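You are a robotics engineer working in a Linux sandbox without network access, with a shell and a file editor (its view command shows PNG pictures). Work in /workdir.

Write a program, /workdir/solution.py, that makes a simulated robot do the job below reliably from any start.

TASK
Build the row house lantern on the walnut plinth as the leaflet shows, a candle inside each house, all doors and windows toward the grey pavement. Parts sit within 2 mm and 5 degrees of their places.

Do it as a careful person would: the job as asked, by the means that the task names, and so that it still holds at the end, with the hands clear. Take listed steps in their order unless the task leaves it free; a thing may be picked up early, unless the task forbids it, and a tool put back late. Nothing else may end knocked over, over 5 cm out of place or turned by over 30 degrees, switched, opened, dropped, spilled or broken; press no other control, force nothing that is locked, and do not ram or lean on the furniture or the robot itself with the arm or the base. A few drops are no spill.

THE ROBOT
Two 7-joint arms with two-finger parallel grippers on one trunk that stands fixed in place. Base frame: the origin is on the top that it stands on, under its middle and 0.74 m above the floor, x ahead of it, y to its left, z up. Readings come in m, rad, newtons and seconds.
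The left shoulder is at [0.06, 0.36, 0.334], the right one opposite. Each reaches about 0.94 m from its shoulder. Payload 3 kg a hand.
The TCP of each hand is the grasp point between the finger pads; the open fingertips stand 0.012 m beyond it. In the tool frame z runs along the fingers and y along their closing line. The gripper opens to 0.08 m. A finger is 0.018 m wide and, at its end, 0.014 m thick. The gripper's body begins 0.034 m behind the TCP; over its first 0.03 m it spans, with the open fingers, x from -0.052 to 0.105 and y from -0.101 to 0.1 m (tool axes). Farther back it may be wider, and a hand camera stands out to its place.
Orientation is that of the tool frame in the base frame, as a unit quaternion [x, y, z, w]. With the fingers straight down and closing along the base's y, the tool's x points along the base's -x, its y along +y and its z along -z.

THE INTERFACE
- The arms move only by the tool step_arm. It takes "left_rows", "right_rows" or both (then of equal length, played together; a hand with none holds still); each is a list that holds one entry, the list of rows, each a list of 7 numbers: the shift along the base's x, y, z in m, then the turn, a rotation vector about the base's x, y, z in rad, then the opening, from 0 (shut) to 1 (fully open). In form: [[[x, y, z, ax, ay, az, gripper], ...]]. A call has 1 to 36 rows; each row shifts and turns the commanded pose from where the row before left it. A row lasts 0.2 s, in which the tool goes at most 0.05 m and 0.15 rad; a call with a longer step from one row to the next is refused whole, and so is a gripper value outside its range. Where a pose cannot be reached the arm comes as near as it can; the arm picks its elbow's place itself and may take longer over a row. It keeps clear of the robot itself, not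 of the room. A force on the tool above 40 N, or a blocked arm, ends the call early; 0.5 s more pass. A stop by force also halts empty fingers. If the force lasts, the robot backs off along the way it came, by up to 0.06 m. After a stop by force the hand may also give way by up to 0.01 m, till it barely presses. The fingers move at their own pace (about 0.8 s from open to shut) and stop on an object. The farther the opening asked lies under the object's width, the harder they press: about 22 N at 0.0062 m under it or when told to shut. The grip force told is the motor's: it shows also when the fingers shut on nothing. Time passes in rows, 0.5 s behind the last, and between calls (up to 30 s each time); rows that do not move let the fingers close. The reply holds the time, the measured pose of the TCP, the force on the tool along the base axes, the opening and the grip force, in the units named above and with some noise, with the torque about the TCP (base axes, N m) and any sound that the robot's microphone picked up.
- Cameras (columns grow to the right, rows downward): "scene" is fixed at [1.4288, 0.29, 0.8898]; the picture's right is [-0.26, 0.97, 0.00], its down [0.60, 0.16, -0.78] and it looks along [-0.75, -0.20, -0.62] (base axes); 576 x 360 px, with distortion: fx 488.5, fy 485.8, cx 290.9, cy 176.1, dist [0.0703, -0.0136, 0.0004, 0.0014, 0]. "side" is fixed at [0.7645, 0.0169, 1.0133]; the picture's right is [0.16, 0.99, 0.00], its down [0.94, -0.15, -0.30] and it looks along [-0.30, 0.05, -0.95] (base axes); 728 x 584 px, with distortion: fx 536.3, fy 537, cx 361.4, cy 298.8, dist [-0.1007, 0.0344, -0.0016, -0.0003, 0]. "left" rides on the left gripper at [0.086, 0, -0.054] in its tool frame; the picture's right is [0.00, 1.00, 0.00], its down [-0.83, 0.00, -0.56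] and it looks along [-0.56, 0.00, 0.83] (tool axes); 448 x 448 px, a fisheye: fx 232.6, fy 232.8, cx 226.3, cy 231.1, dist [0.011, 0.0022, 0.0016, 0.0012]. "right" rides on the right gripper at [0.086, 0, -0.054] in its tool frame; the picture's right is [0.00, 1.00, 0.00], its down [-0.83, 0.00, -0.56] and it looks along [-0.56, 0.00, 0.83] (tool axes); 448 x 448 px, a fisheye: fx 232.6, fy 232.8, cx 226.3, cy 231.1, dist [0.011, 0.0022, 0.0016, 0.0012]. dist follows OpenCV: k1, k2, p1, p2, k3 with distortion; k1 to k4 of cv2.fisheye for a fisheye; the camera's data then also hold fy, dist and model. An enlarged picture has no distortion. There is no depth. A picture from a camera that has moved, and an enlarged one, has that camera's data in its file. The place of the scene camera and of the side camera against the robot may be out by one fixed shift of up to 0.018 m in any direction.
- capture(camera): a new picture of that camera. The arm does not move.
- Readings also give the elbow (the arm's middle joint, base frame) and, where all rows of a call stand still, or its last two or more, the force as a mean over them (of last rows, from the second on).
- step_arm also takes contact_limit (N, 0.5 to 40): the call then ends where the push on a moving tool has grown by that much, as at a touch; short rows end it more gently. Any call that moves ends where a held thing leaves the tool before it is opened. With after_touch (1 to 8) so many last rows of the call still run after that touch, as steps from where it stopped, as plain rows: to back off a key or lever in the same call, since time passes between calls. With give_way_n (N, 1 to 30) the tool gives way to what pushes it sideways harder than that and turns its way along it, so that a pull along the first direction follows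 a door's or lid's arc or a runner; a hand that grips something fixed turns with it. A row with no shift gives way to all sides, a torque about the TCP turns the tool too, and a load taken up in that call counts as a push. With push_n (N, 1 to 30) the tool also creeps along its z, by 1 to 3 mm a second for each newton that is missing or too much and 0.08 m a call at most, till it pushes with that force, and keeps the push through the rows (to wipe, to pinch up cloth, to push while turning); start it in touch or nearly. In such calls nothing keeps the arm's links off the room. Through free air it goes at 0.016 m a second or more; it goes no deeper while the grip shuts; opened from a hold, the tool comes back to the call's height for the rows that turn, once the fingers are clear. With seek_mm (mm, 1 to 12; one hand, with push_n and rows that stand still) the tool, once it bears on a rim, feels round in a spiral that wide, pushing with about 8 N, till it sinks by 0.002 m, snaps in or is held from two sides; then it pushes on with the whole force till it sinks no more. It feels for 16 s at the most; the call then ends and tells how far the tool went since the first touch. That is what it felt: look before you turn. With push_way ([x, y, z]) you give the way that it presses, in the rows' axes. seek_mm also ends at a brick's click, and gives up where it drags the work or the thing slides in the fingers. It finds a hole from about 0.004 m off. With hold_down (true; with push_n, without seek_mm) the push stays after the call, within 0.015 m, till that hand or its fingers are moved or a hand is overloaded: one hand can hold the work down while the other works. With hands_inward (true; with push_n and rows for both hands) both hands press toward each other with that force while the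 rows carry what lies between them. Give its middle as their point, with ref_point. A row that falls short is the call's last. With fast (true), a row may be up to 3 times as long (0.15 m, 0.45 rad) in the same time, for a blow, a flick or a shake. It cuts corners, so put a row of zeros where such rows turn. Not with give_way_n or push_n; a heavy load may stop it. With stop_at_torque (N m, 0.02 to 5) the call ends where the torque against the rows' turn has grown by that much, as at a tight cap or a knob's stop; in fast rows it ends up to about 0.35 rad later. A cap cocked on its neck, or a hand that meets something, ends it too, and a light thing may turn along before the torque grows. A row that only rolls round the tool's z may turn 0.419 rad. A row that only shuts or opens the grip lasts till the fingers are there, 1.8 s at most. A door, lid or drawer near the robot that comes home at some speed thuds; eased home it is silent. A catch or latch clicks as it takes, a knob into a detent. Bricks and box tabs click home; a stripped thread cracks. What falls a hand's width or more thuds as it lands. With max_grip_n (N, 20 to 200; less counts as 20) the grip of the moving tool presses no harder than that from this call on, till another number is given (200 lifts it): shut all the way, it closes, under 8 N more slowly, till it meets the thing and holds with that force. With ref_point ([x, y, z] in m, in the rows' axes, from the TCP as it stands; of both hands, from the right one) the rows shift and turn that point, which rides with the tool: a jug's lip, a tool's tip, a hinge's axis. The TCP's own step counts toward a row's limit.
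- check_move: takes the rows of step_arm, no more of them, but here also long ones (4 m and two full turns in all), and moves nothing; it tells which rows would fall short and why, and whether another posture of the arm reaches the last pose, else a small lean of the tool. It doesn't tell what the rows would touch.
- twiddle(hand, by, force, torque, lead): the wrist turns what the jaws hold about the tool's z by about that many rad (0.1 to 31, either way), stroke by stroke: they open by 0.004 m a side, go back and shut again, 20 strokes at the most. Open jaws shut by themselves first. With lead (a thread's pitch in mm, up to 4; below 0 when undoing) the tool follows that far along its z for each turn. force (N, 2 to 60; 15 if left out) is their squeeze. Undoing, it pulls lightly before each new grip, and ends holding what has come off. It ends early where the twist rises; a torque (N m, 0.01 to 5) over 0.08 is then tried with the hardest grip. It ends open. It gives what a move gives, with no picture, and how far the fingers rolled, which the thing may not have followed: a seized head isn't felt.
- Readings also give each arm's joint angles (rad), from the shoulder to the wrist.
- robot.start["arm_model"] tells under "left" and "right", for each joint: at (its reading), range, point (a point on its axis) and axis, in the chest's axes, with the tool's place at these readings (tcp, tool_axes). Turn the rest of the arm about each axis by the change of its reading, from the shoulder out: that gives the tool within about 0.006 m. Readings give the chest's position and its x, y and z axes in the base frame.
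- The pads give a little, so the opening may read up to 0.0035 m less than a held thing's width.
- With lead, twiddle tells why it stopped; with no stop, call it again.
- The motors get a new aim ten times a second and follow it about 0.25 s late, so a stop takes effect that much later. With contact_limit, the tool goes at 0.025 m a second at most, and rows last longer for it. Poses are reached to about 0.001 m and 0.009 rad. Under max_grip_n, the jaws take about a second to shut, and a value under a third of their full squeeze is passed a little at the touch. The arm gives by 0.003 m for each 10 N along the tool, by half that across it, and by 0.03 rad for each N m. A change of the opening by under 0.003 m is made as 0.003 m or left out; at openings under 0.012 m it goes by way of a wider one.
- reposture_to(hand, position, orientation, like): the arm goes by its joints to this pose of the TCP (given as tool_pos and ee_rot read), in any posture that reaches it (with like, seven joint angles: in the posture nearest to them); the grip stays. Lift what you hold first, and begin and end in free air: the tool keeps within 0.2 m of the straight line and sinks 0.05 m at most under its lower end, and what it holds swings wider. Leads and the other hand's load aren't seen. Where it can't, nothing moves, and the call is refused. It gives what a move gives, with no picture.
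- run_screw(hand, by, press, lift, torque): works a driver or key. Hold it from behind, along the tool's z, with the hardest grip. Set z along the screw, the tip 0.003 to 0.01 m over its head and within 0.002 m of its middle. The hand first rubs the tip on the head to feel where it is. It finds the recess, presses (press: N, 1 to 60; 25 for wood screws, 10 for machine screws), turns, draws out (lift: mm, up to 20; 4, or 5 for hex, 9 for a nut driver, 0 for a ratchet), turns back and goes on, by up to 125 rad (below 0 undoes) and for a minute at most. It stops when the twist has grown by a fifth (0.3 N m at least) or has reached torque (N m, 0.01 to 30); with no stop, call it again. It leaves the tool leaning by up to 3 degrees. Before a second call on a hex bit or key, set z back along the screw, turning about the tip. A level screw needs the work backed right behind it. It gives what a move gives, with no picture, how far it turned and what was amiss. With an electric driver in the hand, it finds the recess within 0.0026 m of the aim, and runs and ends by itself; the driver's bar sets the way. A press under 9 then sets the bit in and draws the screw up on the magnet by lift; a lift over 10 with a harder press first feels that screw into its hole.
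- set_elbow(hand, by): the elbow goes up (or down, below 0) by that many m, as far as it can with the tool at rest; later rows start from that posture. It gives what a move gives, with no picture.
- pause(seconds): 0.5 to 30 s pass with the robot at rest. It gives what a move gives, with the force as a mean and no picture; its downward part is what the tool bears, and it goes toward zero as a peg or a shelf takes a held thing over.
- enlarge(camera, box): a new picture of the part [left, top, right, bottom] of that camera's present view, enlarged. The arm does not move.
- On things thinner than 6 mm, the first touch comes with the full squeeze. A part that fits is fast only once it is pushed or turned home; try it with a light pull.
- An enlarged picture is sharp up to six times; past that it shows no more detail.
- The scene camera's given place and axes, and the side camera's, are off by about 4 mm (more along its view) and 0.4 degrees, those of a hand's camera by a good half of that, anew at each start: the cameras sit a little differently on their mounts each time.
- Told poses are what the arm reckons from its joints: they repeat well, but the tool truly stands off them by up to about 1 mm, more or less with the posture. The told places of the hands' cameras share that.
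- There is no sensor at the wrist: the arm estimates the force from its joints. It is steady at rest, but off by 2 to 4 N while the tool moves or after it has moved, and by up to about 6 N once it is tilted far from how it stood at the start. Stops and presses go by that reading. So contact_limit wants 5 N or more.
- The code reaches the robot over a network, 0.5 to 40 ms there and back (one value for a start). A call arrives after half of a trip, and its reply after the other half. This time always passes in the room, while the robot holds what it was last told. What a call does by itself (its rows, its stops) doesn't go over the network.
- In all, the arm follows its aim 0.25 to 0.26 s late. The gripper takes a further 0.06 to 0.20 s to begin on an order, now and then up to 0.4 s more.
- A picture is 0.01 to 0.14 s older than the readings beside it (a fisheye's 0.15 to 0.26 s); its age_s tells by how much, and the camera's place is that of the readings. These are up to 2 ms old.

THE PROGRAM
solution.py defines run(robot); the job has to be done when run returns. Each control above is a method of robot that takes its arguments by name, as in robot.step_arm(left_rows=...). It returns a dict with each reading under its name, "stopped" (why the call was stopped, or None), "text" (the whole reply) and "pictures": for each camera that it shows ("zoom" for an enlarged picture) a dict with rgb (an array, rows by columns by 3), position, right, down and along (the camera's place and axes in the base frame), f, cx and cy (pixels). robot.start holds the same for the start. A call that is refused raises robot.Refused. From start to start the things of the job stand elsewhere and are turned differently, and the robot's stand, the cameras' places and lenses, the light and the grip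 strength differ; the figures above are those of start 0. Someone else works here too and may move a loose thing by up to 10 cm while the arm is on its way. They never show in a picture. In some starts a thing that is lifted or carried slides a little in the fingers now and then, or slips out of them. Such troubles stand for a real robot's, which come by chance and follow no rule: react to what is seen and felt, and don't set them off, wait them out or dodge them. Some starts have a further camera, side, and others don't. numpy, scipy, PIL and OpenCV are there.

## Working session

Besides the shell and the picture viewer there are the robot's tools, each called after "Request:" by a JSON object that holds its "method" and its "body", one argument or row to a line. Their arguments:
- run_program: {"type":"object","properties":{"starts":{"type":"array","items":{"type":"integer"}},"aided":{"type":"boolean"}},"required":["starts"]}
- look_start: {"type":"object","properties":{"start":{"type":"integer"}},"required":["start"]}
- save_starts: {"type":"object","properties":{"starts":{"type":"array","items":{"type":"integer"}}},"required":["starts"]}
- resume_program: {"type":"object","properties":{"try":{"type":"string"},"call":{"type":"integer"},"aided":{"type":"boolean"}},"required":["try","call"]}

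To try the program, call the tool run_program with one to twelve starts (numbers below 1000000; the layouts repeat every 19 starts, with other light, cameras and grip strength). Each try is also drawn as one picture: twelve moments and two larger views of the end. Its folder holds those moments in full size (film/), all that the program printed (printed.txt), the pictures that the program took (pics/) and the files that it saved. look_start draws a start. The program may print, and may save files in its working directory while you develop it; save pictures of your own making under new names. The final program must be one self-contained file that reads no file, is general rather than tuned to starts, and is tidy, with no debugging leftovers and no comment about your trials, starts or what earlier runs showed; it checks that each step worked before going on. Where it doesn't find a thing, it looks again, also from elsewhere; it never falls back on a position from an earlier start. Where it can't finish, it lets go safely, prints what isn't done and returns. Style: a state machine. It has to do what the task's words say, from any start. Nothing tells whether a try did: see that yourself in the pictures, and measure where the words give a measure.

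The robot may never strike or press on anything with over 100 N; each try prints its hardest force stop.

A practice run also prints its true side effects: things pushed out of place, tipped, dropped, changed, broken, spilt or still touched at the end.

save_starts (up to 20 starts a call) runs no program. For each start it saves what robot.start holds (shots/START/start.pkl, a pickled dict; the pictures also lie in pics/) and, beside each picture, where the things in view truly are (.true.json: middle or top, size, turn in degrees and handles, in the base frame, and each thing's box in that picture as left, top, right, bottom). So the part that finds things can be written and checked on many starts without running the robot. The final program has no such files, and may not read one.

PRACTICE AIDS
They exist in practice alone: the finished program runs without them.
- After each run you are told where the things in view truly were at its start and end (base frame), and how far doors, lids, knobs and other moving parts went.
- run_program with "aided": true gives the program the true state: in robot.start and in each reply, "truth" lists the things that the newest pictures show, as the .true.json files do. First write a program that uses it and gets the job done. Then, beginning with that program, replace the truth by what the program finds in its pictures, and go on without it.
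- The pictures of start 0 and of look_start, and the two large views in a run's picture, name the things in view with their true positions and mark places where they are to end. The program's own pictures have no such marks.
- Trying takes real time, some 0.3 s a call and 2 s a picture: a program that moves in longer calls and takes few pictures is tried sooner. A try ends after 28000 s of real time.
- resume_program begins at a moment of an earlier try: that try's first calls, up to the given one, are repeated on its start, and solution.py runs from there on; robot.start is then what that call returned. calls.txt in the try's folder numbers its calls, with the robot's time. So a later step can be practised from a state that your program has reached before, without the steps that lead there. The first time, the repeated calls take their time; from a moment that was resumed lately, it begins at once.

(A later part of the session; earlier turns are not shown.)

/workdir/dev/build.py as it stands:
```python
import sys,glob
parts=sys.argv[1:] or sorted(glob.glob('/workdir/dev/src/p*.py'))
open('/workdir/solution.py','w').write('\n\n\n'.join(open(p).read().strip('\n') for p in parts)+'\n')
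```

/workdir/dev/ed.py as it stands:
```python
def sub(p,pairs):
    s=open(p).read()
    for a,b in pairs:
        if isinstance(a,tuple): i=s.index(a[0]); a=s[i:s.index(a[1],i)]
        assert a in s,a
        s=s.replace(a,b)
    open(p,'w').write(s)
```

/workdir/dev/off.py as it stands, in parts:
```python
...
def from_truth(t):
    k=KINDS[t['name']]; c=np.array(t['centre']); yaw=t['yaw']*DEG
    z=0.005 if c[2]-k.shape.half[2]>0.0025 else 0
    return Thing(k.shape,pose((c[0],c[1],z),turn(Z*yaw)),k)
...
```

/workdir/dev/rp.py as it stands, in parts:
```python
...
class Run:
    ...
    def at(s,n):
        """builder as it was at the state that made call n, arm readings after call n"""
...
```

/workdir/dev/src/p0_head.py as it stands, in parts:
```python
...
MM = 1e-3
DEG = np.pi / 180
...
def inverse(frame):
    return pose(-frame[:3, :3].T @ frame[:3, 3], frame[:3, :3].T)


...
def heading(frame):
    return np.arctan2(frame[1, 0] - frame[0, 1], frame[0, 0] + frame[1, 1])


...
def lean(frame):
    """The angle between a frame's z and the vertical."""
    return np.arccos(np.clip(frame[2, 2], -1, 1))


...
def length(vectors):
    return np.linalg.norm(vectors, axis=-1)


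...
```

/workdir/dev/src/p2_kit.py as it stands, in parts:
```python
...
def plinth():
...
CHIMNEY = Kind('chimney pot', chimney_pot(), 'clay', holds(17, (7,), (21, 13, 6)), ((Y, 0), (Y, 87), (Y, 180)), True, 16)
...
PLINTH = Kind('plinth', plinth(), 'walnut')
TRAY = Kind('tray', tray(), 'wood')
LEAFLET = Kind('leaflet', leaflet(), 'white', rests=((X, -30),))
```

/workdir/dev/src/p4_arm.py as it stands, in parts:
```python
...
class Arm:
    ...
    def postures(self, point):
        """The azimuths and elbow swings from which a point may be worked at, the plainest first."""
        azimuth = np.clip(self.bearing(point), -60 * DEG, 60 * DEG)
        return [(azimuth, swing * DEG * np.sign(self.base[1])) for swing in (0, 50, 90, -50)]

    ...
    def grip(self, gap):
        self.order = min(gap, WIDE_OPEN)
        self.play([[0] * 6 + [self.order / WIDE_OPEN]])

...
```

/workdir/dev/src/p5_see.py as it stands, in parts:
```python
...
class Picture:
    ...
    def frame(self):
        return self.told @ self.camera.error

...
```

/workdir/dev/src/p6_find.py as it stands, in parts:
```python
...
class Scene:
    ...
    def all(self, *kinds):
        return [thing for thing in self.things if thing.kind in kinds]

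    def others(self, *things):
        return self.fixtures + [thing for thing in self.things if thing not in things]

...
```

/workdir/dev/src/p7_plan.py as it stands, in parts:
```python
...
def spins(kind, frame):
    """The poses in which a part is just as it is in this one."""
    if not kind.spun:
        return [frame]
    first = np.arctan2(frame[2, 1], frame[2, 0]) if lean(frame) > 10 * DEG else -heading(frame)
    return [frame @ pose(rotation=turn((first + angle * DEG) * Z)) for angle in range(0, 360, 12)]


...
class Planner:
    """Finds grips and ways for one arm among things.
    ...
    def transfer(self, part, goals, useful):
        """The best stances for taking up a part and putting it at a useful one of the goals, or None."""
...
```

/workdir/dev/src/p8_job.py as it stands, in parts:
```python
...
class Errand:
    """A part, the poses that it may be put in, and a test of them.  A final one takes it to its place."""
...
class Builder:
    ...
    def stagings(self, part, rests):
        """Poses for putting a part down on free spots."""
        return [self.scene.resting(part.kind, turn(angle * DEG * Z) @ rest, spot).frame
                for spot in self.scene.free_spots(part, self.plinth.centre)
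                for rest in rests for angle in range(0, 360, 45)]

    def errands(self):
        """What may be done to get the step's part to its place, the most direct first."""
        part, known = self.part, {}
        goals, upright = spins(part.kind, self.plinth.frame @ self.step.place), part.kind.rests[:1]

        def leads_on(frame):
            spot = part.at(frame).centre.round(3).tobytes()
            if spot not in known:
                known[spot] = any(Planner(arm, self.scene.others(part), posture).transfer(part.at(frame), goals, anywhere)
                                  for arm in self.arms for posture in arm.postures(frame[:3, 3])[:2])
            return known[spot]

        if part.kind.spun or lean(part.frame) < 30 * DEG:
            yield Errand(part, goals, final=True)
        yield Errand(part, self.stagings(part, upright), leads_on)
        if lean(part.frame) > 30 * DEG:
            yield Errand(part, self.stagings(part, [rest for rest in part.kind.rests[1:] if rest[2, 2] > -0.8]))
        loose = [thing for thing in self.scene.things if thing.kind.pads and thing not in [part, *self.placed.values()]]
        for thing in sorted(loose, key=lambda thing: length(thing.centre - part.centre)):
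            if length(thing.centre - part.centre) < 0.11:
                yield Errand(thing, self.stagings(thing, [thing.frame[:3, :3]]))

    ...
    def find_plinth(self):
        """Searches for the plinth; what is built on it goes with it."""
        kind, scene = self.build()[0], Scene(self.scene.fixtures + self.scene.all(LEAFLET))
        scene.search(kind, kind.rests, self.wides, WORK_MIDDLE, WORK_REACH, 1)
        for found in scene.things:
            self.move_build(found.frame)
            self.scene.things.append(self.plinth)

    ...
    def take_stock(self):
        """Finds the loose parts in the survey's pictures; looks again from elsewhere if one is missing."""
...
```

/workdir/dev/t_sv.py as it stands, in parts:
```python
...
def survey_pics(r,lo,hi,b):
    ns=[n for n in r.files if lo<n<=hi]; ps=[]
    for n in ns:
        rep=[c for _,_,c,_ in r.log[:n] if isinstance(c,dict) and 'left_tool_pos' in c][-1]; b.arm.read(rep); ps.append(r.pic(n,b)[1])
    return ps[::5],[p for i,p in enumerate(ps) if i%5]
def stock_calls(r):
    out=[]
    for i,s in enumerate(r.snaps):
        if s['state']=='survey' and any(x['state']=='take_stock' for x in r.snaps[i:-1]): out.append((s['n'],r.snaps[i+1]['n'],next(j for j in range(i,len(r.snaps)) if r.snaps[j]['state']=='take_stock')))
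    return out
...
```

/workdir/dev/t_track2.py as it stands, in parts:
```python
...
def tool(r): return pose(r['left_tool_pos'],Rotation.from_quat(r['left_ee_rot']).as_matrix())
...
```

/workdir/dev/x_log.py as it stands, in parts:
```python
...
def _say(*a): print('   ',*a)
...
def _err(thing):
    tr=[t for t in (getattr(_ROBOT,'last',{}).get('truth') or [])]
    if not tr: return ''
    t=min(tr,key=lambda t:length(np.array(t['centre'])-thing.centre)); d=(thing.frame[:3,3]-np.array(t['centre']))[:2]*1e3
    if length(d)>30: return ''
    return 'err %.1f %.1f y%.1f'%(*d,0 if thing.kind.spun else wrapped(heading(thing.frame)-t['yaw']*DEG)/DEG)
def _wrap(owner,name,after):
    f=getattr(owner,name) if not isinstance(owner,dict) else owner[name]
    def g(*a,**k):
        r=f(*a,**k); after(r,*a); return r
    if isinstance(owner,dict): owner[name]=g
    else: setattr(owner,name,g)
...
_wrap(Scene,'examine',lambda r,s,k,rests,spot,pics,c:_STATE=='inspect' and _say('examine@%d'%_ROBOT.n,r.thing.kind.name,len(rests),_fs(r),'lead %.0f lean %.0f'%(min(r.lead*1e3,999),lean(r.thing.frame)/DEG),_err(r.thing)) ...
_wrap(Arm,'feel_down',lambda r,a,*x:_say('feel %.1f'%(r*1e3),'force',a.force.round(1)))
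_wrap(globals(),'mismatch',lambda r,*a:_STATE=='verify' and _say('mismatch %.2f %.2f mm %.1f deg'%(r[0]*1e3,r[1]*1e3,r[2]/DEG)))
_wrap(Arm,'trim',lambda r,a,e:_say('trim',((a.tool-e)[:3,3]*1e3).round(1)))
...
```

```bash
cd /workdir/dev; python3 - <<'E'
from ed import sub
sub('x_log.py',[("_wrap(Arm,'feel_down'","_wrap(Builder,'follow_build',lambda r,b,*a:_say('build@%d'%_ROBOT.n,r,_err(b.plinth)))\n_wrap(Arm,'feel_down'"),
("_say('mismatch %.2f %.2f mm %.1f deg'%(r[0]*1e3,r[1]*1e3,r[2]/DEG))","_say('mismatch %.2f %.2f mm %.1f deg'%(r[0]*1e3,r[1]*1e3,r[2]/DEG),((inverse(a[1])@a[0].frame)[:2,3]*1e3).round(1))")])
E
export OMP_NUM_THREADS=1 OPENBLAS_NUM_THREADS=1; python3 t_ver.py 018_start6 800 S | grep ^S | cut -c1-62 | awk '{printf "%s | ", $0} NR%2==0{print ""}' > /tmp/o1 & 
cat > t_st.py <<'E'
from t_sv import *
r=Run(sys.argv[1])
for lo,hi,j in stock_calls(r)[:int(sys.argv[2])]:
    b=r.at(r.snaps[j]['n']+1); b.scene.things=b.scene.all(TRAY,PLINTH,LEAFLET); b.wides,b.tiles=survey_pics(r,lo,hi,b); b.take_stock()
    bad=[]
    for t in [from_truth(t) for t in b.truth if t['name']!='walnut plinth']:
        m=min([a for a in b.scene.things if a.kind.pads],key=lambda a:length(a.centre-t.centre))
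        if not(length(m.centre-t.centre)<4*MM and m.kind is t.kind and lean(m.frame)<.1): bad.append((t.kind.name,m.kind.name,round(length(m.centre-t.centre)*1e3),round(lean(m.frame)/DEG)))
    print(lo,len(b.scene.things),bad)
E
python3 t_st.py 018_start6 3; wait; cat /tmp/o1
python3 - <<'E'
from t_sv import *
r=Run('018_start15'); b=r.at([s['n'] for s in r.snaps if s['n']>=680 and s['state']=='plan'][0]+1)
b.part=[t for t in b.scene.all(CHIMNEY) if lean(t.frame)>1][0]; b.step=b.steps[14]; t0=time.time()
for e in b.errands():
    st=Planner(b.arm,b.scene.others(e.part)).transfer(e.part,e.goals,e.useful); print(e.final,st and [(s.gap,np.arcsin(s.tool[2,0])/DEG) for s in st],time.time()-t0)
    if st: break
lo,hi,j=stock_calls(r)[2]; b=r.at(hi); b.wides,b.tiles=survey_pics(r,lo,hi,b); old=b.plinth.frame.copy(); b.scene.things.remove(b.plinth); t0=time.time(); b.find_plinth(); print(b.plinth in b.scene.things,((b.plinth.frame-old)[:3,3]*1e3).round(1),(heading(old)-heading(b.plinth.frame))/DEG,time.time()-t0)
E
```

```text
0 21 []
57 20 []
90 21 []
S162 candle              h0.66 mv0.5 t0.0  e0.86 [0.3 0. ]  e0 | S198 candle              h0.66 mv0.6 t0.0  e0.86 [-0.2 -0.3]   | 
S275 candle              h0.62 mv0.5 t0.1  e0.93 [-0.1 -0.9]   | S323 red ground floor    h0.82 mv0.6 t0.0  e0.78 [ 0.3 -0.1]   | 
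S358 teal ground floor   h0.73 mv1.0 t0.0  e0.87 [-0.4  0. ]   | S389 yellow ground floor h0.67 mv1.1 t0.1  e0.93 [ 0.1 -0.7]   | 
S420 red ground floor    h0.67 mv0.5 t0.1  e0.82 [-1.1  0.8]   | S452 red upper floor     h0.70 mv0.7 t0.5  e0.86 [-0. -1.]  e0 | 
S485 teal upper floor    h0.71 mv0.8 t0.3  e0.84 [-0.3 -0. ]   | S516 yellow upper floor  h0.69 mv0.7 t0.0  e0.88 [-0.7  0.1]   | 
S552 teal upper floor    h0.74 mv1.1 t0.1  e0.73 [-0.3 -0.3]   | S588 gable roof          h0.87 mv0.5 t0.1  e0.88 [-0.7  0.6]   | 
S616 gable roof          h0.83 mv0.9 t0.3  e0.85 [-0.2 -0. ]   | S654 mansard roof        h0.68 mv0.9 t0.1  e0.85 [-0.3  0.9]   | 
S685 flat roof           h0.69 mv0.7 t0.2  e0.84 [-0.3  0.1]   | S721 chimney pot         h0.67 mv0.7 t1.6  e0.88 [-0.1  0.4]   | 
S753 chimney pot         h0.73 mv0.8 t0.0  e0.92 [-0.6  0.2]   | S780 chimney pot         h0.76 mv0.9 t0.1  e0.91 [-0.2  0.6]   | 
True None 0.9064700603485107
False None 1.8452651500701904
False [(0.028, np.float64(3.3748377401933136)), (0.028, np.float64(3.000000000000004))] 2.1089484691619873
True [0.3 0.4 0.4] 0.23433062157759038 60.46523666381836
```

```bash
cd /workdir/dev; python3 - <<'E'
from ed import sub
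sub('src/p8_job.py',[
(("    def errands(self):","        loose = [thing"),
'''    def leads_to(self, goals):
        """A test of whether the step's part, once put at a pose, could be taken on to one of the goals."""
        part, known = self.part, {}

        def test(frame):
            lie = tuple(np.append(part.at(frame).centre, frame[:3, 2]).round(3))
            if lie not in known:
                known[lie] = any(Planner(arm, self.scene.others(part), posture).transfer(part.at(frame), goals, anywhere)
                                 for arm in self.arms for posture in arm.postures(frame[:3, 3])[:2])
            return known[lie]
        return test

    def errands(self):
        """What may be done to get the step's part to its place, the most direct first."""
        part, rests = self.part, self.part.kind.rests
        goals, tumbled = spins(part.kind, self.plinth.frame @ self.step.place), lean(part.frame) > 30 * DEG
        if part.kind.spun or not tumbled:
            yield Errand(part, goals, final=True)
        upright = self.stagings(part, rests[:1])
        yield Errand(part, upright, self.leads_to(goals))
        if tumbled:
            yield Errand(part, self.stagings(part, [rest for rest in rests[1:] if rest[2, 2] > -0.8]), self.leads_to(upright))
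''')])
E
python3 - <<'E'
from t_sv import *
r=Run('018_start15'); b=r.at([s['n'] for s in r.snaps if s['n']>=680 and s['state']=='plan'][0]+1)
b.part=[t for t in b.scene.all(CHIMNEY) if lean(t.frame)>1][0]; b.step=b.steps[14]; t0=time.time()
for k in range(2):
  for e in b.errands():
    st=Planner(b.arm,b.scene.others(e.part)).transfer(e.part,e.goals,e.useful); print(e.final,st and [(s.gap,np.arcsin(s.tool[2,0])/DEG,s.frame[:3,3].round(3),s.frame[:3,2].round(1),s.grip.cost) for s in st],time.time()-t0)
    if st: b.part.frame=st[1].frame; break
E
python3 build.py src/p*.py x_log.py
```

```text
True None 1.0435893535614014
False None 1.9321017265319824
False [(0.028, np.float64(3.3748377401933136), array([0.487, 0.329, 0.008]), array([-0.7,  0.7,  0.1]), 2.4), (0.028, np.float64(3.000000000000004), array([ 0.185, -0.074,  0.012]), array([0.7, 0.7, 0.1]), 2.4)] 134.3810272216797
True [(0.028, np.float64(-26.999999999999996), array([ 0.185, -0.074,  0.012]), array([0.7, 0.7, 0.1]), 2.4), (0.028, np.float64(59.99999999999999), array([ 0.43 , -0.014,  0.144]), array([0., 0., 1.]), 2.4)] 135.35999703407288
```

Request:
{"method": "run_program", "body": {
  "starts": [15,2,4,5],
  "aided": true
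}}

```text
start 15: the program ran to its end; ended at 995 s after 806 calls; force stops 0; side effects: none; picture: runs/019_start15/film.png
truly, at the start (base frame, m): walnut plinth middle [0.412, -0.005, 0.013], turned -76.0 degrees; battery candle middle [0.486, 0.245, 0.021], turned 43.0 degrees; red ground floor piece middle [0.247, -0.219, 0.029], turned 45.0 degrees; red upper floor piece middle [0.306, -0.161, 0.026], turned 44.0 degrees; gable roof piece middle [0.599, 0.132, 0.023], turned 46.0 degrees; battery candle middle [0.653, 0.269, 0.021], turned -169.0 degrees; teal ground floor piece middle [0.153, -0.222, 0.029], turned 46.0 degrees; teal upper floor piece middle [0.193, -0.047, 0.026], turned 42.0 degrees; teal upper floor piece middle [0.134, -0.106, 0.026], turned 47.0 degrees; flat roof piece middle [0.25, -0.104, 0.017], turned 44.0 degrees; chimney pot middle [0.653, 0.186, 0.016], turned 88.0 degrees; battery candle middle [0.716, 0.222, 0.021], turned -46.0 degrees; yellow ground floor piece middle [0.191, -0.163, 0.029], turned 45.0 degrees; yellow upper floor piece middle [0.542, 0.189, 0.026], turned 47.0 degrees; mansard roof piece middle [0.076, -0.165, 0.023], turned 45.0 degrees; chimney pot middle [0.479, 0.338, 0.007], turned 43.0 degrees
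truly, at the end (base frame, m): walnut plinth middle [0.413, -0.005, 0.013], turned -76.0 degrees; battery candle middle [0.418, -0.004, 0.032], turned -28.0 degrees; red ground floor piece middle [0.404, 0.053, 0.04], turned -76.0 degrees; red upper floor piece middle [0.404, 0.053, 0.079], turned -76.0 degrees; gable roof piece middle [0.404, 0.054, 0.112], turned -76.0 degrees; battery candle middle [0.404, 0.053, 0.032], turned 167.0 degrees; teal ground floor piece middle [0.417, -0.004, 0.04], turned -76.0 degrees; teal upper floor piece middle [0.417, -0.003, 0.079], turned -76.0 degrees; teal upper floor piece middle [0.418, -0.003, 0.115], turned -76.0 degrees; flat roof piece middle [0.417, -0.002, 0.142], turned -76.0 degrees; chimney pot middle [0.442, -0.05, 0.132], turned 52.0 degrees; battery candle middle [0.432, -0.061, 0.032], turned -46.0 degrees; yellow ground floor piece middle [0.432, -0.061, 0.04], turned -76.0 degrees; yellow upper floor piece middle [0.432, -0.06, 0.079], turned -76.0 degrees; mansard roof piece middle [0.432, -0.061, 0.112], turned -76.0 degrees; chimney pot middle [0.43, -0.011, 0.155], turned -103.0 degrees
grasp>TRANSPORT n728 t908 real1451 cpu0 gap 24.1
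    held@733 e0.58 p0.52 s227 moved [-1.4 -0.1  0.5] turn 0.1 
    build@734 True err 0.2 -0.6 y-0.3
    refit@734 plinth e0.80 p0.45 s556 moved [-0.  -0.1 -0. ] err 0.1 -0.6 y-0.3
    feel 0.3 force [2.  4.  0.9]
    trim [-0.  -0.1  0.6]
    build@745 True err -0.1 -0.4 y-0.3
    refit@745 tree e0.84 p0.88 s206 moved [-0.4  0.1  0. ] 
    mismatch 0.41 0.00 mm 0.0 deg [-0.2 -0.4]
choose>CHOOSE n745 t931 real1490 cpu0 == the tree of panel 8
choose>VERIFY n745 t931 real1490 cpu0 == the gable roof of panel 6
    build@750 True err -0.1 0.3 y-0.2
    refit@750 gable roof e0.88 p0.90 s357 moved [0.1 0.7 0. ] err -0.0 -0.0 y-0.7
    mismatch 0.71 0.00 mm 0.4 deg [-0.6  0.3]
choose>VERIFY n750 t934 real1495 cpu0 == the chimney pot of panel 7
    build@755 True err -0.2 1.5 y-0.2
    refit@755 chimney pot e0.84 p0.74 s120 moved [ 0.3 -1.   0. ] err -0.4 0.5 y0.0
    mismatch 0.99 0.00 mm 0.0 deg [1. 0.]
choose>VERIFY n755 t938 real1499 cpu0 == the chimney pot of panel 7
    build@760 True err -0.1 1.0 y-0.3
    refit@760 chimney pot e0.83 p0.72 s130 moved [0.2 1.  0. ] err 0.5 -0.1 y0.0
    mismatch 1.06 0.00 mm 0.0 deg [-0.9  0.5]
choose>VERIFY n760 t941 real1503 cpu0 == the tree of panel 8
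    build@765 True err -0.6 1.1 y-0.2
    refit@765 tree e0.68 p0.63 s151 moved [-0.5  0.5  0. ] 
    mismatch 0.67 0.00 mm 0.0 deg [-0.6 -0.3]
choose>VERIFY n765 t945 real1508 cpu0 == the tree of panel 8
    build@770 True err 0.1 -0.6 y-0.3
    refit@770 tree e0.87 p0.95 s210 moved [-0.8  0.2  0. ] 
    mismatch 0.77 0.00 mm 0.0 deg [-0.3 -0.7]
choose>FINISH n770 t949 real1513 cpu0 == the tree of panel 8
MEASURE 8 views; camera [0.3 1.2 0.6] [ 0.24 -0.08  0.14]
OFF red ground floor     3   0.1   0.2  -0.3 yaw  0.4
OFF teal ground floor    3  -0.2  -0.5  -0.3 yaw  0.5
OFF yellow ground floor  3   0.2   0.0  -0.4 yaw  0.1
OFF red upper floor      4  -0.2   0.3  -0.2 yaw -0.0
OFF teal upper floor     4  -0.4   0.0  -0.4 yaw  0.1
OFF yellow upper floor   4  -0.0  -0.2   0.6 yaw -0.0
OFF teal upper floor     5  -1.1   0.1   0.5 yaw  0.5
OFF gable roof           6  -0.6  -0.1   0.7 yaw -0.3
OFF mansard roof         6   0.3   0.2   0.5 yaw  0.0
OFF flat roof            6  -1.4   0.1   0.6 yaw  0.7
OFF chimney pot          7   0.2   0.2   0.7 yaw  0.0
OFF chimney pot          7  -1.6   0.4   0.8 yaw  0.0
OFF tree                 8   0.2  -0.6  -0.2 yaw  0.0
OFF tree                 8  -0.7  -0.1  -0.1 yaw  0.0
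The lantern is built.

start 2: the program ran to its end; ended at 909 s after 775 calls; force stops 0; side effects: none; picture: runs/019_start2/film.png
truly, at the start (base frame, m): walnut plinth middle [0.444, 0.038, 0.013], turned -11.0 degrees; battery candle middle [0.507, 0.247, 0.021], turned 47.0 degrees; red ground floor piece middle [0.274, -0.308, 0.024], turned -21.0 degrees; red upper floor piece middle [0.306, -0.161, 0.026], turned 44.0 degrees; gable roof piece middle [0.626, 0.14, 0.023], turned 49.0 degrees; battery candle middle [0.521, 0.406, 0.016], turned -77.0 degrees; teal ground floor piece middle [0.132, -0.221, 0.029], turned 42.0 degrees; teal upper floor piece middle [0.193, -0.047, 0.026], turned 42.0 degrees; teal upper floor piece middle [0.134, -0.106, 0.026], turned 47.0 degrees; flat roof piece middle [0.25, -0.104, 0.017], turned 44.0 degrees; chimney pot middle [0.562, 0.273, 0.016], turned 162.0 degrees; battery candle middle [0.606, 0.367, 0.021], turned -158.0 degrees; yellow ground floor piece middle [0.211, -0.245, 0.029], turned -136.0 degrees; yellow upper floor piece middle [0.566, 0.193, 0.026], turned 50.0 degrees; mansard roof piece middle [0.076, -0.165, 0.023], turned 45.0 degrees; chimney pot middle [0.659, 0.281, 0.016], turned 49.0 degrees
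truly, at the end (base frame, m): walnut plinth middle [0.444, 0.037, 0.013], turned -11.0 degrees; battery candle middle [0.388, 0.053, 0.032], turned 10.0 degrees; red ground floor piece middle [0.388, 0.054, 0.04], turned -11.0 degrees; red upper floor piece middle [0.388, 0.054, 0.079], turned -11.0 degrees; gable roof piece middle [0.388, 0.053, 0.112], turned -11.0 degrees; battery candle middle [0.502, 0.031, 0.032], turned -113.0 degrees; teal ground floor piece middle [0.445, 0.042, 0.04], turned -11.0 degrees; teal upper floor piece middle [0.445, 0.043, 0.079], turned -11.0 degrees; teal upper floor piece middle [0.444, 0.044, 0.115], turned -11.0 degrees; flat roof piece middle [0.444, 0.044, 0.142], turned -11.0 degrees; chimney pot middle [0.498, 0.044, 0.132], turned 144.0 degrees; battery candle middle [0.445, 0.042, 0.032], turned -170.0 degrees; yellow ground floor piece middle [0.502, 0.032, 0.04], turned -11.0 degrees; yellow upper floor piece middle [0.503, 0.031, 0.079], turned -11.0 degrees; mansard roof piece middle [0.503, 0.031, 0.112], turned -11.0 degrees; chimney pot middle [0.458, 0.051, 0.155], turned -3.0 degrees
asp>TRANSPORT n696 t820 real1113 cpu0 gap 24.6
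    held@701 e0.64 p0.31 s225 moved [-0.7  0.1  0.4] turn 0.0 
    build@702 True err 0.3 0.8 y-0.1
    refit@702 plinth e0.84 p0.50 s675 moved [-0.1  0.  -0. ] err 0.3 0.8 y-0.1
    feel 0.4 force [-0.7  0.7  1.9]
    trim [ 0.3 -0.   0.7]
    build@714 True err 0.5 0.8 y-0.1
    refit@714 tree e0.86 p0.95 s206 moved [-0.1  0.6  0. ] 
    mismatch 0.62 0.00 mm 0.0 deg [-0.2  0.6]
choose>CHOOSE n714 t842 real1142 cpu0 == the tree of panel 8
choose>VERIFY n714 t842 real1142 cpu0 == the gable roof of panel 6
    build@719 True err 1.3 0.6 y-0.1
    refit@719 gable roof e0.90 p0.64 s307 moved [-0.2 -1.   0. ] err 0.6 -0.3 y-0.3
    mismatch 1.03 0.00 mm 0.2 deg [-0. -1.]
choose>VERIFY n719 t847 real1147 cpu0 == the chimney pot of panel 7
    build@724 True err 1.3 0.9 y-0.1
    refit@724 chimney pot e0.88 p0.93 s133 moved [ 1.3 -0.3  0. ] err 1.4 0.6 y0.0
    mismatch 1.30 0.00 mm 0.0 deg [ 1.3 -0. ]
choose>VERIFY n724 t851 real1151 cpu0 == the chimney pot of panel 7
    build@729 True err 1.1 0.9 y-0.2
    refit@729 chimney pot e0.87 p0.80 s130 moved [-1.   1.3 -0. ] err 0.9 0.7 y0.0
    mismatch 1.63 -0.00 mm 0.0 deg [-1.2  1.1]
choose>VERIFY n729 t854 real1154 cpu0 == the tree of panel 8
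    build@734 True err 1.3 1.0 y-0.1
    refit@734 tree e0.71 p0.69 s118 moved [ 0.5  0.2 -0. ] 
    mismatch 0.50 -0.00 mm 0.0 deg [0.4 0.3]
choose>VERIFY n734 t858 real1158 cpu0 == the tree of panel 8
    build@739 True err 0.6 0.9 y-0.1
    refit@739 tree e0.85 p0.94 s206 moved [-0.1  0.6  0. ] 
    mismatch 0.62 0.00 mm 0.0 deg [-0.2  0.6]
choose>FINISH n739 t862 real1162 cpu0 == the tree of panel 8
MEASURE 8 views; camera [-0.2  1.4  0.1] [ 0.16 -0.01 -0.  ]
OFF red ground floor     3  -0.1   0.1  -0.6 yaw  0.3
OFF teal ground floor    3  -0.1   0.1  -0.5 yaw  0.3
OFF yellow ground floor  3  -0.4   0.5  -0.7 yaw -0.1
OFF red upper floor      4  -0.4  -0.0   0.2 yaw  0.4
OFF teal upper floor     4  -0.5   0.5  -0.1 yaw  0.4
OFF yellow upper floor   4   0.3   0.1   0.3 yaw -0.2
OFF teal upper floor     5  -1.1   1.2   0.0 yaw  0.4
OFF gable roof           6   0.3  -0.3   0.3 yaw  0.5
OFF mansard roof         6   0.7   0.0   0.1 yaw -0.3
OFF flat roof            6  -1.3   1.6   0.3 yaw  0.3
OFF chimney pot          7   1.2   0.1   0.3 yaw  0.0
OFF chimney pot          7  -1.4   1.2   0.5 yaw  0.0
OFF tree                 8  -0.0   0.3  -0.7 yaw  0.0
OFF tree                 8  -0.6   0.5  -0.4 yaw  0.0
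The lantern is built.

start 4: the program ran to its end; ended at 964 s after 779 calls; force stops 0; side effects: none; picture: runs/019_start4/film.png
truly, at the start (base frame, m): walnut plinth middle [0.427, -0.018, 0.013], turned 114.0 degrees; battery candle middle [0.486, 0.245, 0.021], turned 43.0 degrees; red ground floor piece middle [0.223, -0.257, 0.029], turned -125.0 degrees; red upper floor piece middle [0.306, -0.161, 0.026], turned 44.0 degrees; gable roof piece middle [0.599, 0.132, 0.023], turned 46.0 degrees; battery candle middle [0.696, 0.123, 0.016], turned 126.0 degrees; teal ground floor piece middle [0.132, -0.221, 0.029], turned 42.0 degrees; teal upper floor piece middle [0.193, -0.047, 0.026], turned 42.0 degrees; teal upper floor piece middle [0.134, -0.106, 0.026], turned 47.0 degrees; flat roof piece middle [0.25, -0.104, 0.017], turned 44.0 degrees; chimney pot middle [0.463, 0.316, 0.011], turned 72.0 degrees; battery candle middle [0.585, 0.353, 0.021], turned 105.0 degrees; yellow ground floor piece middle [0.191, -0.163, 0.029], turned 45.0 degrees; yellow upper floor piece middle [0.542, 0.189, 0.026], turned 47.0 degrees; mansard roof piece middle [0.076, -0.165, 0.023], turned 45.0 degrees; chimney pot middle [0.512, 0.386, 0.011], turned -53.0 degrees
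truly, at the end (base frame, m): walnut plinth middle [0.427, -0.018, 0.013], turned 114.0 degrees; battery candle middle [0.423, -0.02, 0.032], turned 8.0 degrees; red ground floor piece middle [0.447, -0.072, 0.04], turned 114.0 degrees; red upper floor piece middle [0.447, -0.073, 0.079], turned 115.0 degrees; gable roof piece middle [0.448, -0.073, 0.112], turned 114.0 degrees; battery candle middle [0.447, -0.073, 0.032], turned 102.0 degrees; teal ground floor piece middle [0.424, -0.02, 0.04], turned 114.0 degrees; teal upper floor piece middle [0.423, -0.019, 0.079], turned 114.0 degrees; teal upper floor piece middle [0.423, -0.019, 0.115], turned 114.0 degrees; flat roof piece middle [0.423, -0.019, 0.142], turned 114.0 degrees; chimney pot middle [0.392, 0.022, 0.132], turned -96.0 degrees; battery candle middle [0.399, 0.033, 0.032], turned -52.0 degrees; yellow ground floor piece middle [0.399, 0.033, 0.04], turned 114.0 degrees; yellow upper floor piece middle [0.399, 0.034, 0.079], turned 114.0 degrees; mansard roof piece middle [0.4, 0.034, 0.112], turned 114.0 degrees; chimney pot middle [0.408, -0.012, 0.155], turned 175.0 degrees
8  2.2  3. ]
grasp>TRANSPORT n700 t877 real1153 cpu0 gap 23.8
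    held@705 e0.63 p0.48 s231 moved [-1.3  0.5  1.1] turn 0.1 
    build@706 True err 1.4 0.3 y0.2
    refit@706 plinth e0.87 p0.51 s815 moved [-0.1 -0.3 -0.5] err 1.3 0.0 y0.3
    feel 0.8 force [-1.8  1.1  4.5]
    trim [ 0.2 -0.   1.2]
    build@718 True err 1.4 0.3 y0.2
    refit@718 tree e0.85 p0.88 s207 moved [0.4 0.  0. ] 
    mismatch 0.44 0.00 mm 0.0 deg [-0.2 -0.4]
choose>CHOOSE n718 t901 real1185 cpu0 == the tree of panel 8
choose>VERIFY n718 t901 real1185 cpu0 == the gable roof of panel 6
    build@723 True err 1.1 1.4 y0.2
    refit@723 gable roof e0.84 p0.65 s315 moved [ 0.5  0.4 -0. ] err -0.0 1.3 y0.2
    mismatch 0.63 -0.00 mm 0.0 deg [ 0.1 -0.6]
choose>VERIFY n723 t905 real1189 cpu0 == the chimney pot of panel 7
    build@728 True err 1.8 0.7 y0.2
    refit@728 chimney pot e0.85 p0.86 s133 moved [-0.1  0.6  0. ] err 0.4 0.4 y0.0
    mismatch 0.64 0.00 mm 0.0 deg [ 0.6 -0.1]
choose>VERIFY n728 t908 real1193 cpu0 == the chimney pot of panel 7
    build@733 True err 1.6 0.9 y0.2
    refit@733 chimney pot e0.85 p0.71 s133 moved [-1.4  0.7  0. ] err 0.6 0.4 y0.0
    mismatch 1.57 0.00 mm 0.0 deg [1.2 1. ]
choose>VERIFY n733 t912 real1197 cpu0 == the tree of panel 8
    build@738 True err 0.9 1.4 y0.2
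    refit@738 tree e0.72 p0.69 s142 moved [-0.3  0.8 -0. ] 
    mismatch 0.84 -0.00 mm 0.0 deg [ 0.8 -0. ]
choose>VERIFY n738 t916 real1201 cpu0 == the tree of panel 8
    build@743 True err 1.4 -0.3 y0.2
    refit@743 tree e0.82 p0.90 s207 moved [0.5 0.  0. ] 
    mismatch 0.47 0.00 mm 0.0 deg [-0.2 -0.4]
choose>FINISH n743 t920 real1206 cpu0 == the tree of panel 8
MEASURE 8 views; camera [0.1 0.9 0.5] [ 0.32 -0.05 -0.06]
OFF red ground floor     3   0.3  -0.1  -0.4 yaw  0.0
OFF teal ground floor    3  -0.3  -0.5  -0.2 yaw  0.1
OFF yellow ground floor  3  -0.2   0.0  -0.4 yaw  0.0
OFF red upper floor      4   0.3  -0.1  -0.2 yaw  0.3
OFF teal upper floor     4   0.2   0.1  -0.3 yaw -0.1
OFF yellow upper floor   4   0.1  -0.3   0.0 yaw -0.0
OFF teal upper floor     5   0.3  -0.2   0.3 yaw -0.2
OFF gable roof           6   0.2  -0.5   0.5 yaw  0.1
OFF mansard roof         6   0.1  -0.5   0.3 yaw -0.0
OFF flat roof            6   0.7   0.4   0.3 yaw -0.3
OFF chimney pot          7   0.4  -0.6   0.5 yaw  0.0
OFF chimney pot          7   1.2   0.5   0.6 yaw  0.0
OFF tree                 8   0.8   0.1  -0.3 yaw  0.0
OFF tree                 8  -1.0  -0.4  -0.4 yaw  0.0
The lantern is built.

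start 5: the program ran to its end; ended at 812 s after 702 calls; force stops 0; side effects: none; picture: runs/019_start5/film.png
truly, at the start (base frame, m): walnut plinth middle [0.436, -0.001, 0.013], turned -66.0 degrees; battery candle middle [0.486, 0.245, 0.021], turned 43.0 degrees; red ground floor piece middle [0.252, -0.206, 0.029], turned 49.0 degrees; red upper floor piece middle [0.307, -0.143, 0.026], turned 48.0 degrees; gable roof piece middle [0.599, 0.132, 0.023], turned 46.0 degrees; battery candle middle [0.571, 0.266, 0.021], turned -129.0 degrees; teal ground floor piece middle [0.137, -0.215, 0.029], turned 46.0 degrees; teal upper floor piece middle [0.187, -0.038, 0.026], turned 46.0 degrees; teal upper floor piece middle [0.132, -0.1, 0.026], turned 51.0 degrees; flat roof piece middle [0.247, -0.091, 0.017], turned 47.0 degrees; chimney pot middle [0.506, 0.286, 0.016], turned -75.0 degrees; battery candle middle [0.77, 0.205, 0.016], turned -39.0 degrees; yellow ground floor piece middle [0.283, -0.281, 0.024], turned 49.0 degrees; yellow upper floor piece middle [0.542, 0.189, 0.026], turned 47.0 degrees; mansard roof piece middle [0.077, -0.162, 0.023], turned 49.0 degrees; chimney pot middle [0.553, 0.389, 0.011], turned 45.0 degrees
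truly, at the end (base frame, m): walnut plinth middle [0.437, -0.001, 0.013], turned -66.0 degrees; battery candle middle [0.418, 0.054, 0.032], turned 7.0 degrees; red ground floor piece middle [0.417, 0.054, 0.04], turned -66.0 degrees; red upper floor piece middle [0.417, 0.054, 0.079], turned -66.0 degrees; gable roof piece middle [0.417, 0.054, 0.112], turned -66.0 degrees; battery candle middle [0.441, 0.001, 0.032], turned -142.0 degrees; teal ground floor piece middle [0.441, 0.001, 0.04], turned -66.0 degrees; teal upper floor piece middle [0.442, 0.001, 0.079], turned -66.0 degrees; teal upper floor piece middle [0.441, 0.001, 0.115], turned -66.0 degrees; flat roof piece middle [0.441, 0.001, 0.142], turned -65.0 degrees; chimney pot middle [0.473, -0.041, 0.132], turned -87.0 degrees; battery candle middle [0.465, -0.052, 0.032], turned -63.0 degrees; yellow ground floor piece middle [0.465, -0.052, 0.04], turned -66.0 degrees; yellow upper floor piece middle [0.466, -0.052, 0.079], turned -67.0 degrees; mansard roof piece middle [0.465, -0.052, 0.112], turned -67.0 degrees; chimney pot middle [0.455, -0.005, 0.155], turned 9.0 degrees
 1.4]
grasp>TRANSPORT n620 t718 real977 cpu0 gap 24.4
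    held@625 e0.64 p0.31 s225 moved [-0.7  0.1  0.6] turn 0.1 
    build@626 True err -0.0 -0.4 y0.0
    refit@626 plinth e0.78 p0.37 s557 moved [-0.1  0.1 -0.1] err -0.1 -0.4 y0.0
    feel 1.1 force [-1.2 -3.8  1.2]
    trim [0.  0.2 1.1]
    build@640 True err 0.1 -0.9 y0.1
    refit@640 tree e0.86 p0.93 s207 moved [0.3 0.5 0. ] 
    mismatch 0.62 0.00 mm 0.0 deg [-0.4  0.5]
choose>CHOOSE n640 t742 real1017 cpu0 == the tree of panel 8
choose>VERIFY n640 t742 real1017 cpu0 == the gable roof of panel 6
    build@645 True err 0.2 -1.2 y0.2
    refit@645 gable roof e0.93 p0.81 s205 moved [-0.2 -0.3 -0. ] err 0.6 -1.1 y0.5
    mismatch 0.35 -0.00 mm 0.4 deg [ 0.2 -0.3]
choose>VERIFY n645 t746 real1022 cpu0 == the chimney pot of panel 7
    build@650 True err 0.3 -1.3 y0.2
    refit@650 chimney pot e0.86 p0.95 s133 moved [ 0.1 -0.7  0. ] err 0.6 -1.1 y0.0
    mismatch 0.74 0.00 mm 0.0 deg [ 0.7 -0.2]
choose>VERIFY n650 t750 real1027 cpu0 == the chimney pot of panel 7
    build@655 True err -0.1 -1.3 y0.2
    refit@655 chimney pot e0.87 p0.87 s130 moved [0.1 0.1 0. ] err 0.6 -2.0 y0.0
    mismatch 0.15 0.00 mm 0.0 deg [-0.   0.1]
choose>VERIFY n655 t753 real1032 cpu0 == the tree of panel 8
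    build@660 True err 0.2 -1.4 y0.2
    refit@660 tree e0.80 p0.73 s71 moved [ 0.5 -1.3 -0. ] 
    mismatch 1.35 -0.00 mm 0.0 deg [ 1.3 -0.1]
choose>VERIFY n660 t757 real1036 cpu0 == the tree of panel 8
    build@665 True err -0.0 -1.0 y0.1
    refit@665 tree e0.85 p0.93 s209 moved [0.3 0.5 0. ] 
    mismatch 0.62 0.00 mm 0.0 deg [-0.3  0.5]
choose>FINISH n665 t762 real1041 cpu0 == the tree of panel 8
MEASURE 8 views; camera [-0.4  1.   0.3] [0.14 0.11 0.15]
OFF red ground floor     3  -0.3   0.1  -0.3 yaw  0.4
OFF teal ground floor    3  -0.0   0.1  -0.4 yaw -0.0
OFF yellow ground floor  3  -0.0   0.2  -0.4 yaw -0.4
OFF red upper floor      4  -0.3   0.1   0.0 yaw  0.2
OFF teal upper floor     4  -0.0   0.4   0.2 yaw -0.0
OFF yellow upper floor   4   0.2   0.5   0.2 yaw -0.6
OFF teal upper floor     5  -0.0   0.3  -0.1 yaw  0.2
OFF gable roof           6  -0.2  -0.1  -0.0 yaw -0.0
OFF mansard roof         6  -0.2   0.6  -0.1 yaw -0.6
OFF flat roof            6  -0.1   0.4  -0.0 yaw  0.7
OFF chimney pot          7   0.3   0.1   0.0 yaw  0.0
OFF chimney pot          7  -0.7   0.5   0.1 yaw  0.0
OFF tree                 8   0.5  -0.1  -0.6 yaw  0.0
OFF tree                 8  -0.9   0.6  -0.6 yaw  0.0
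The lantern is built.
```

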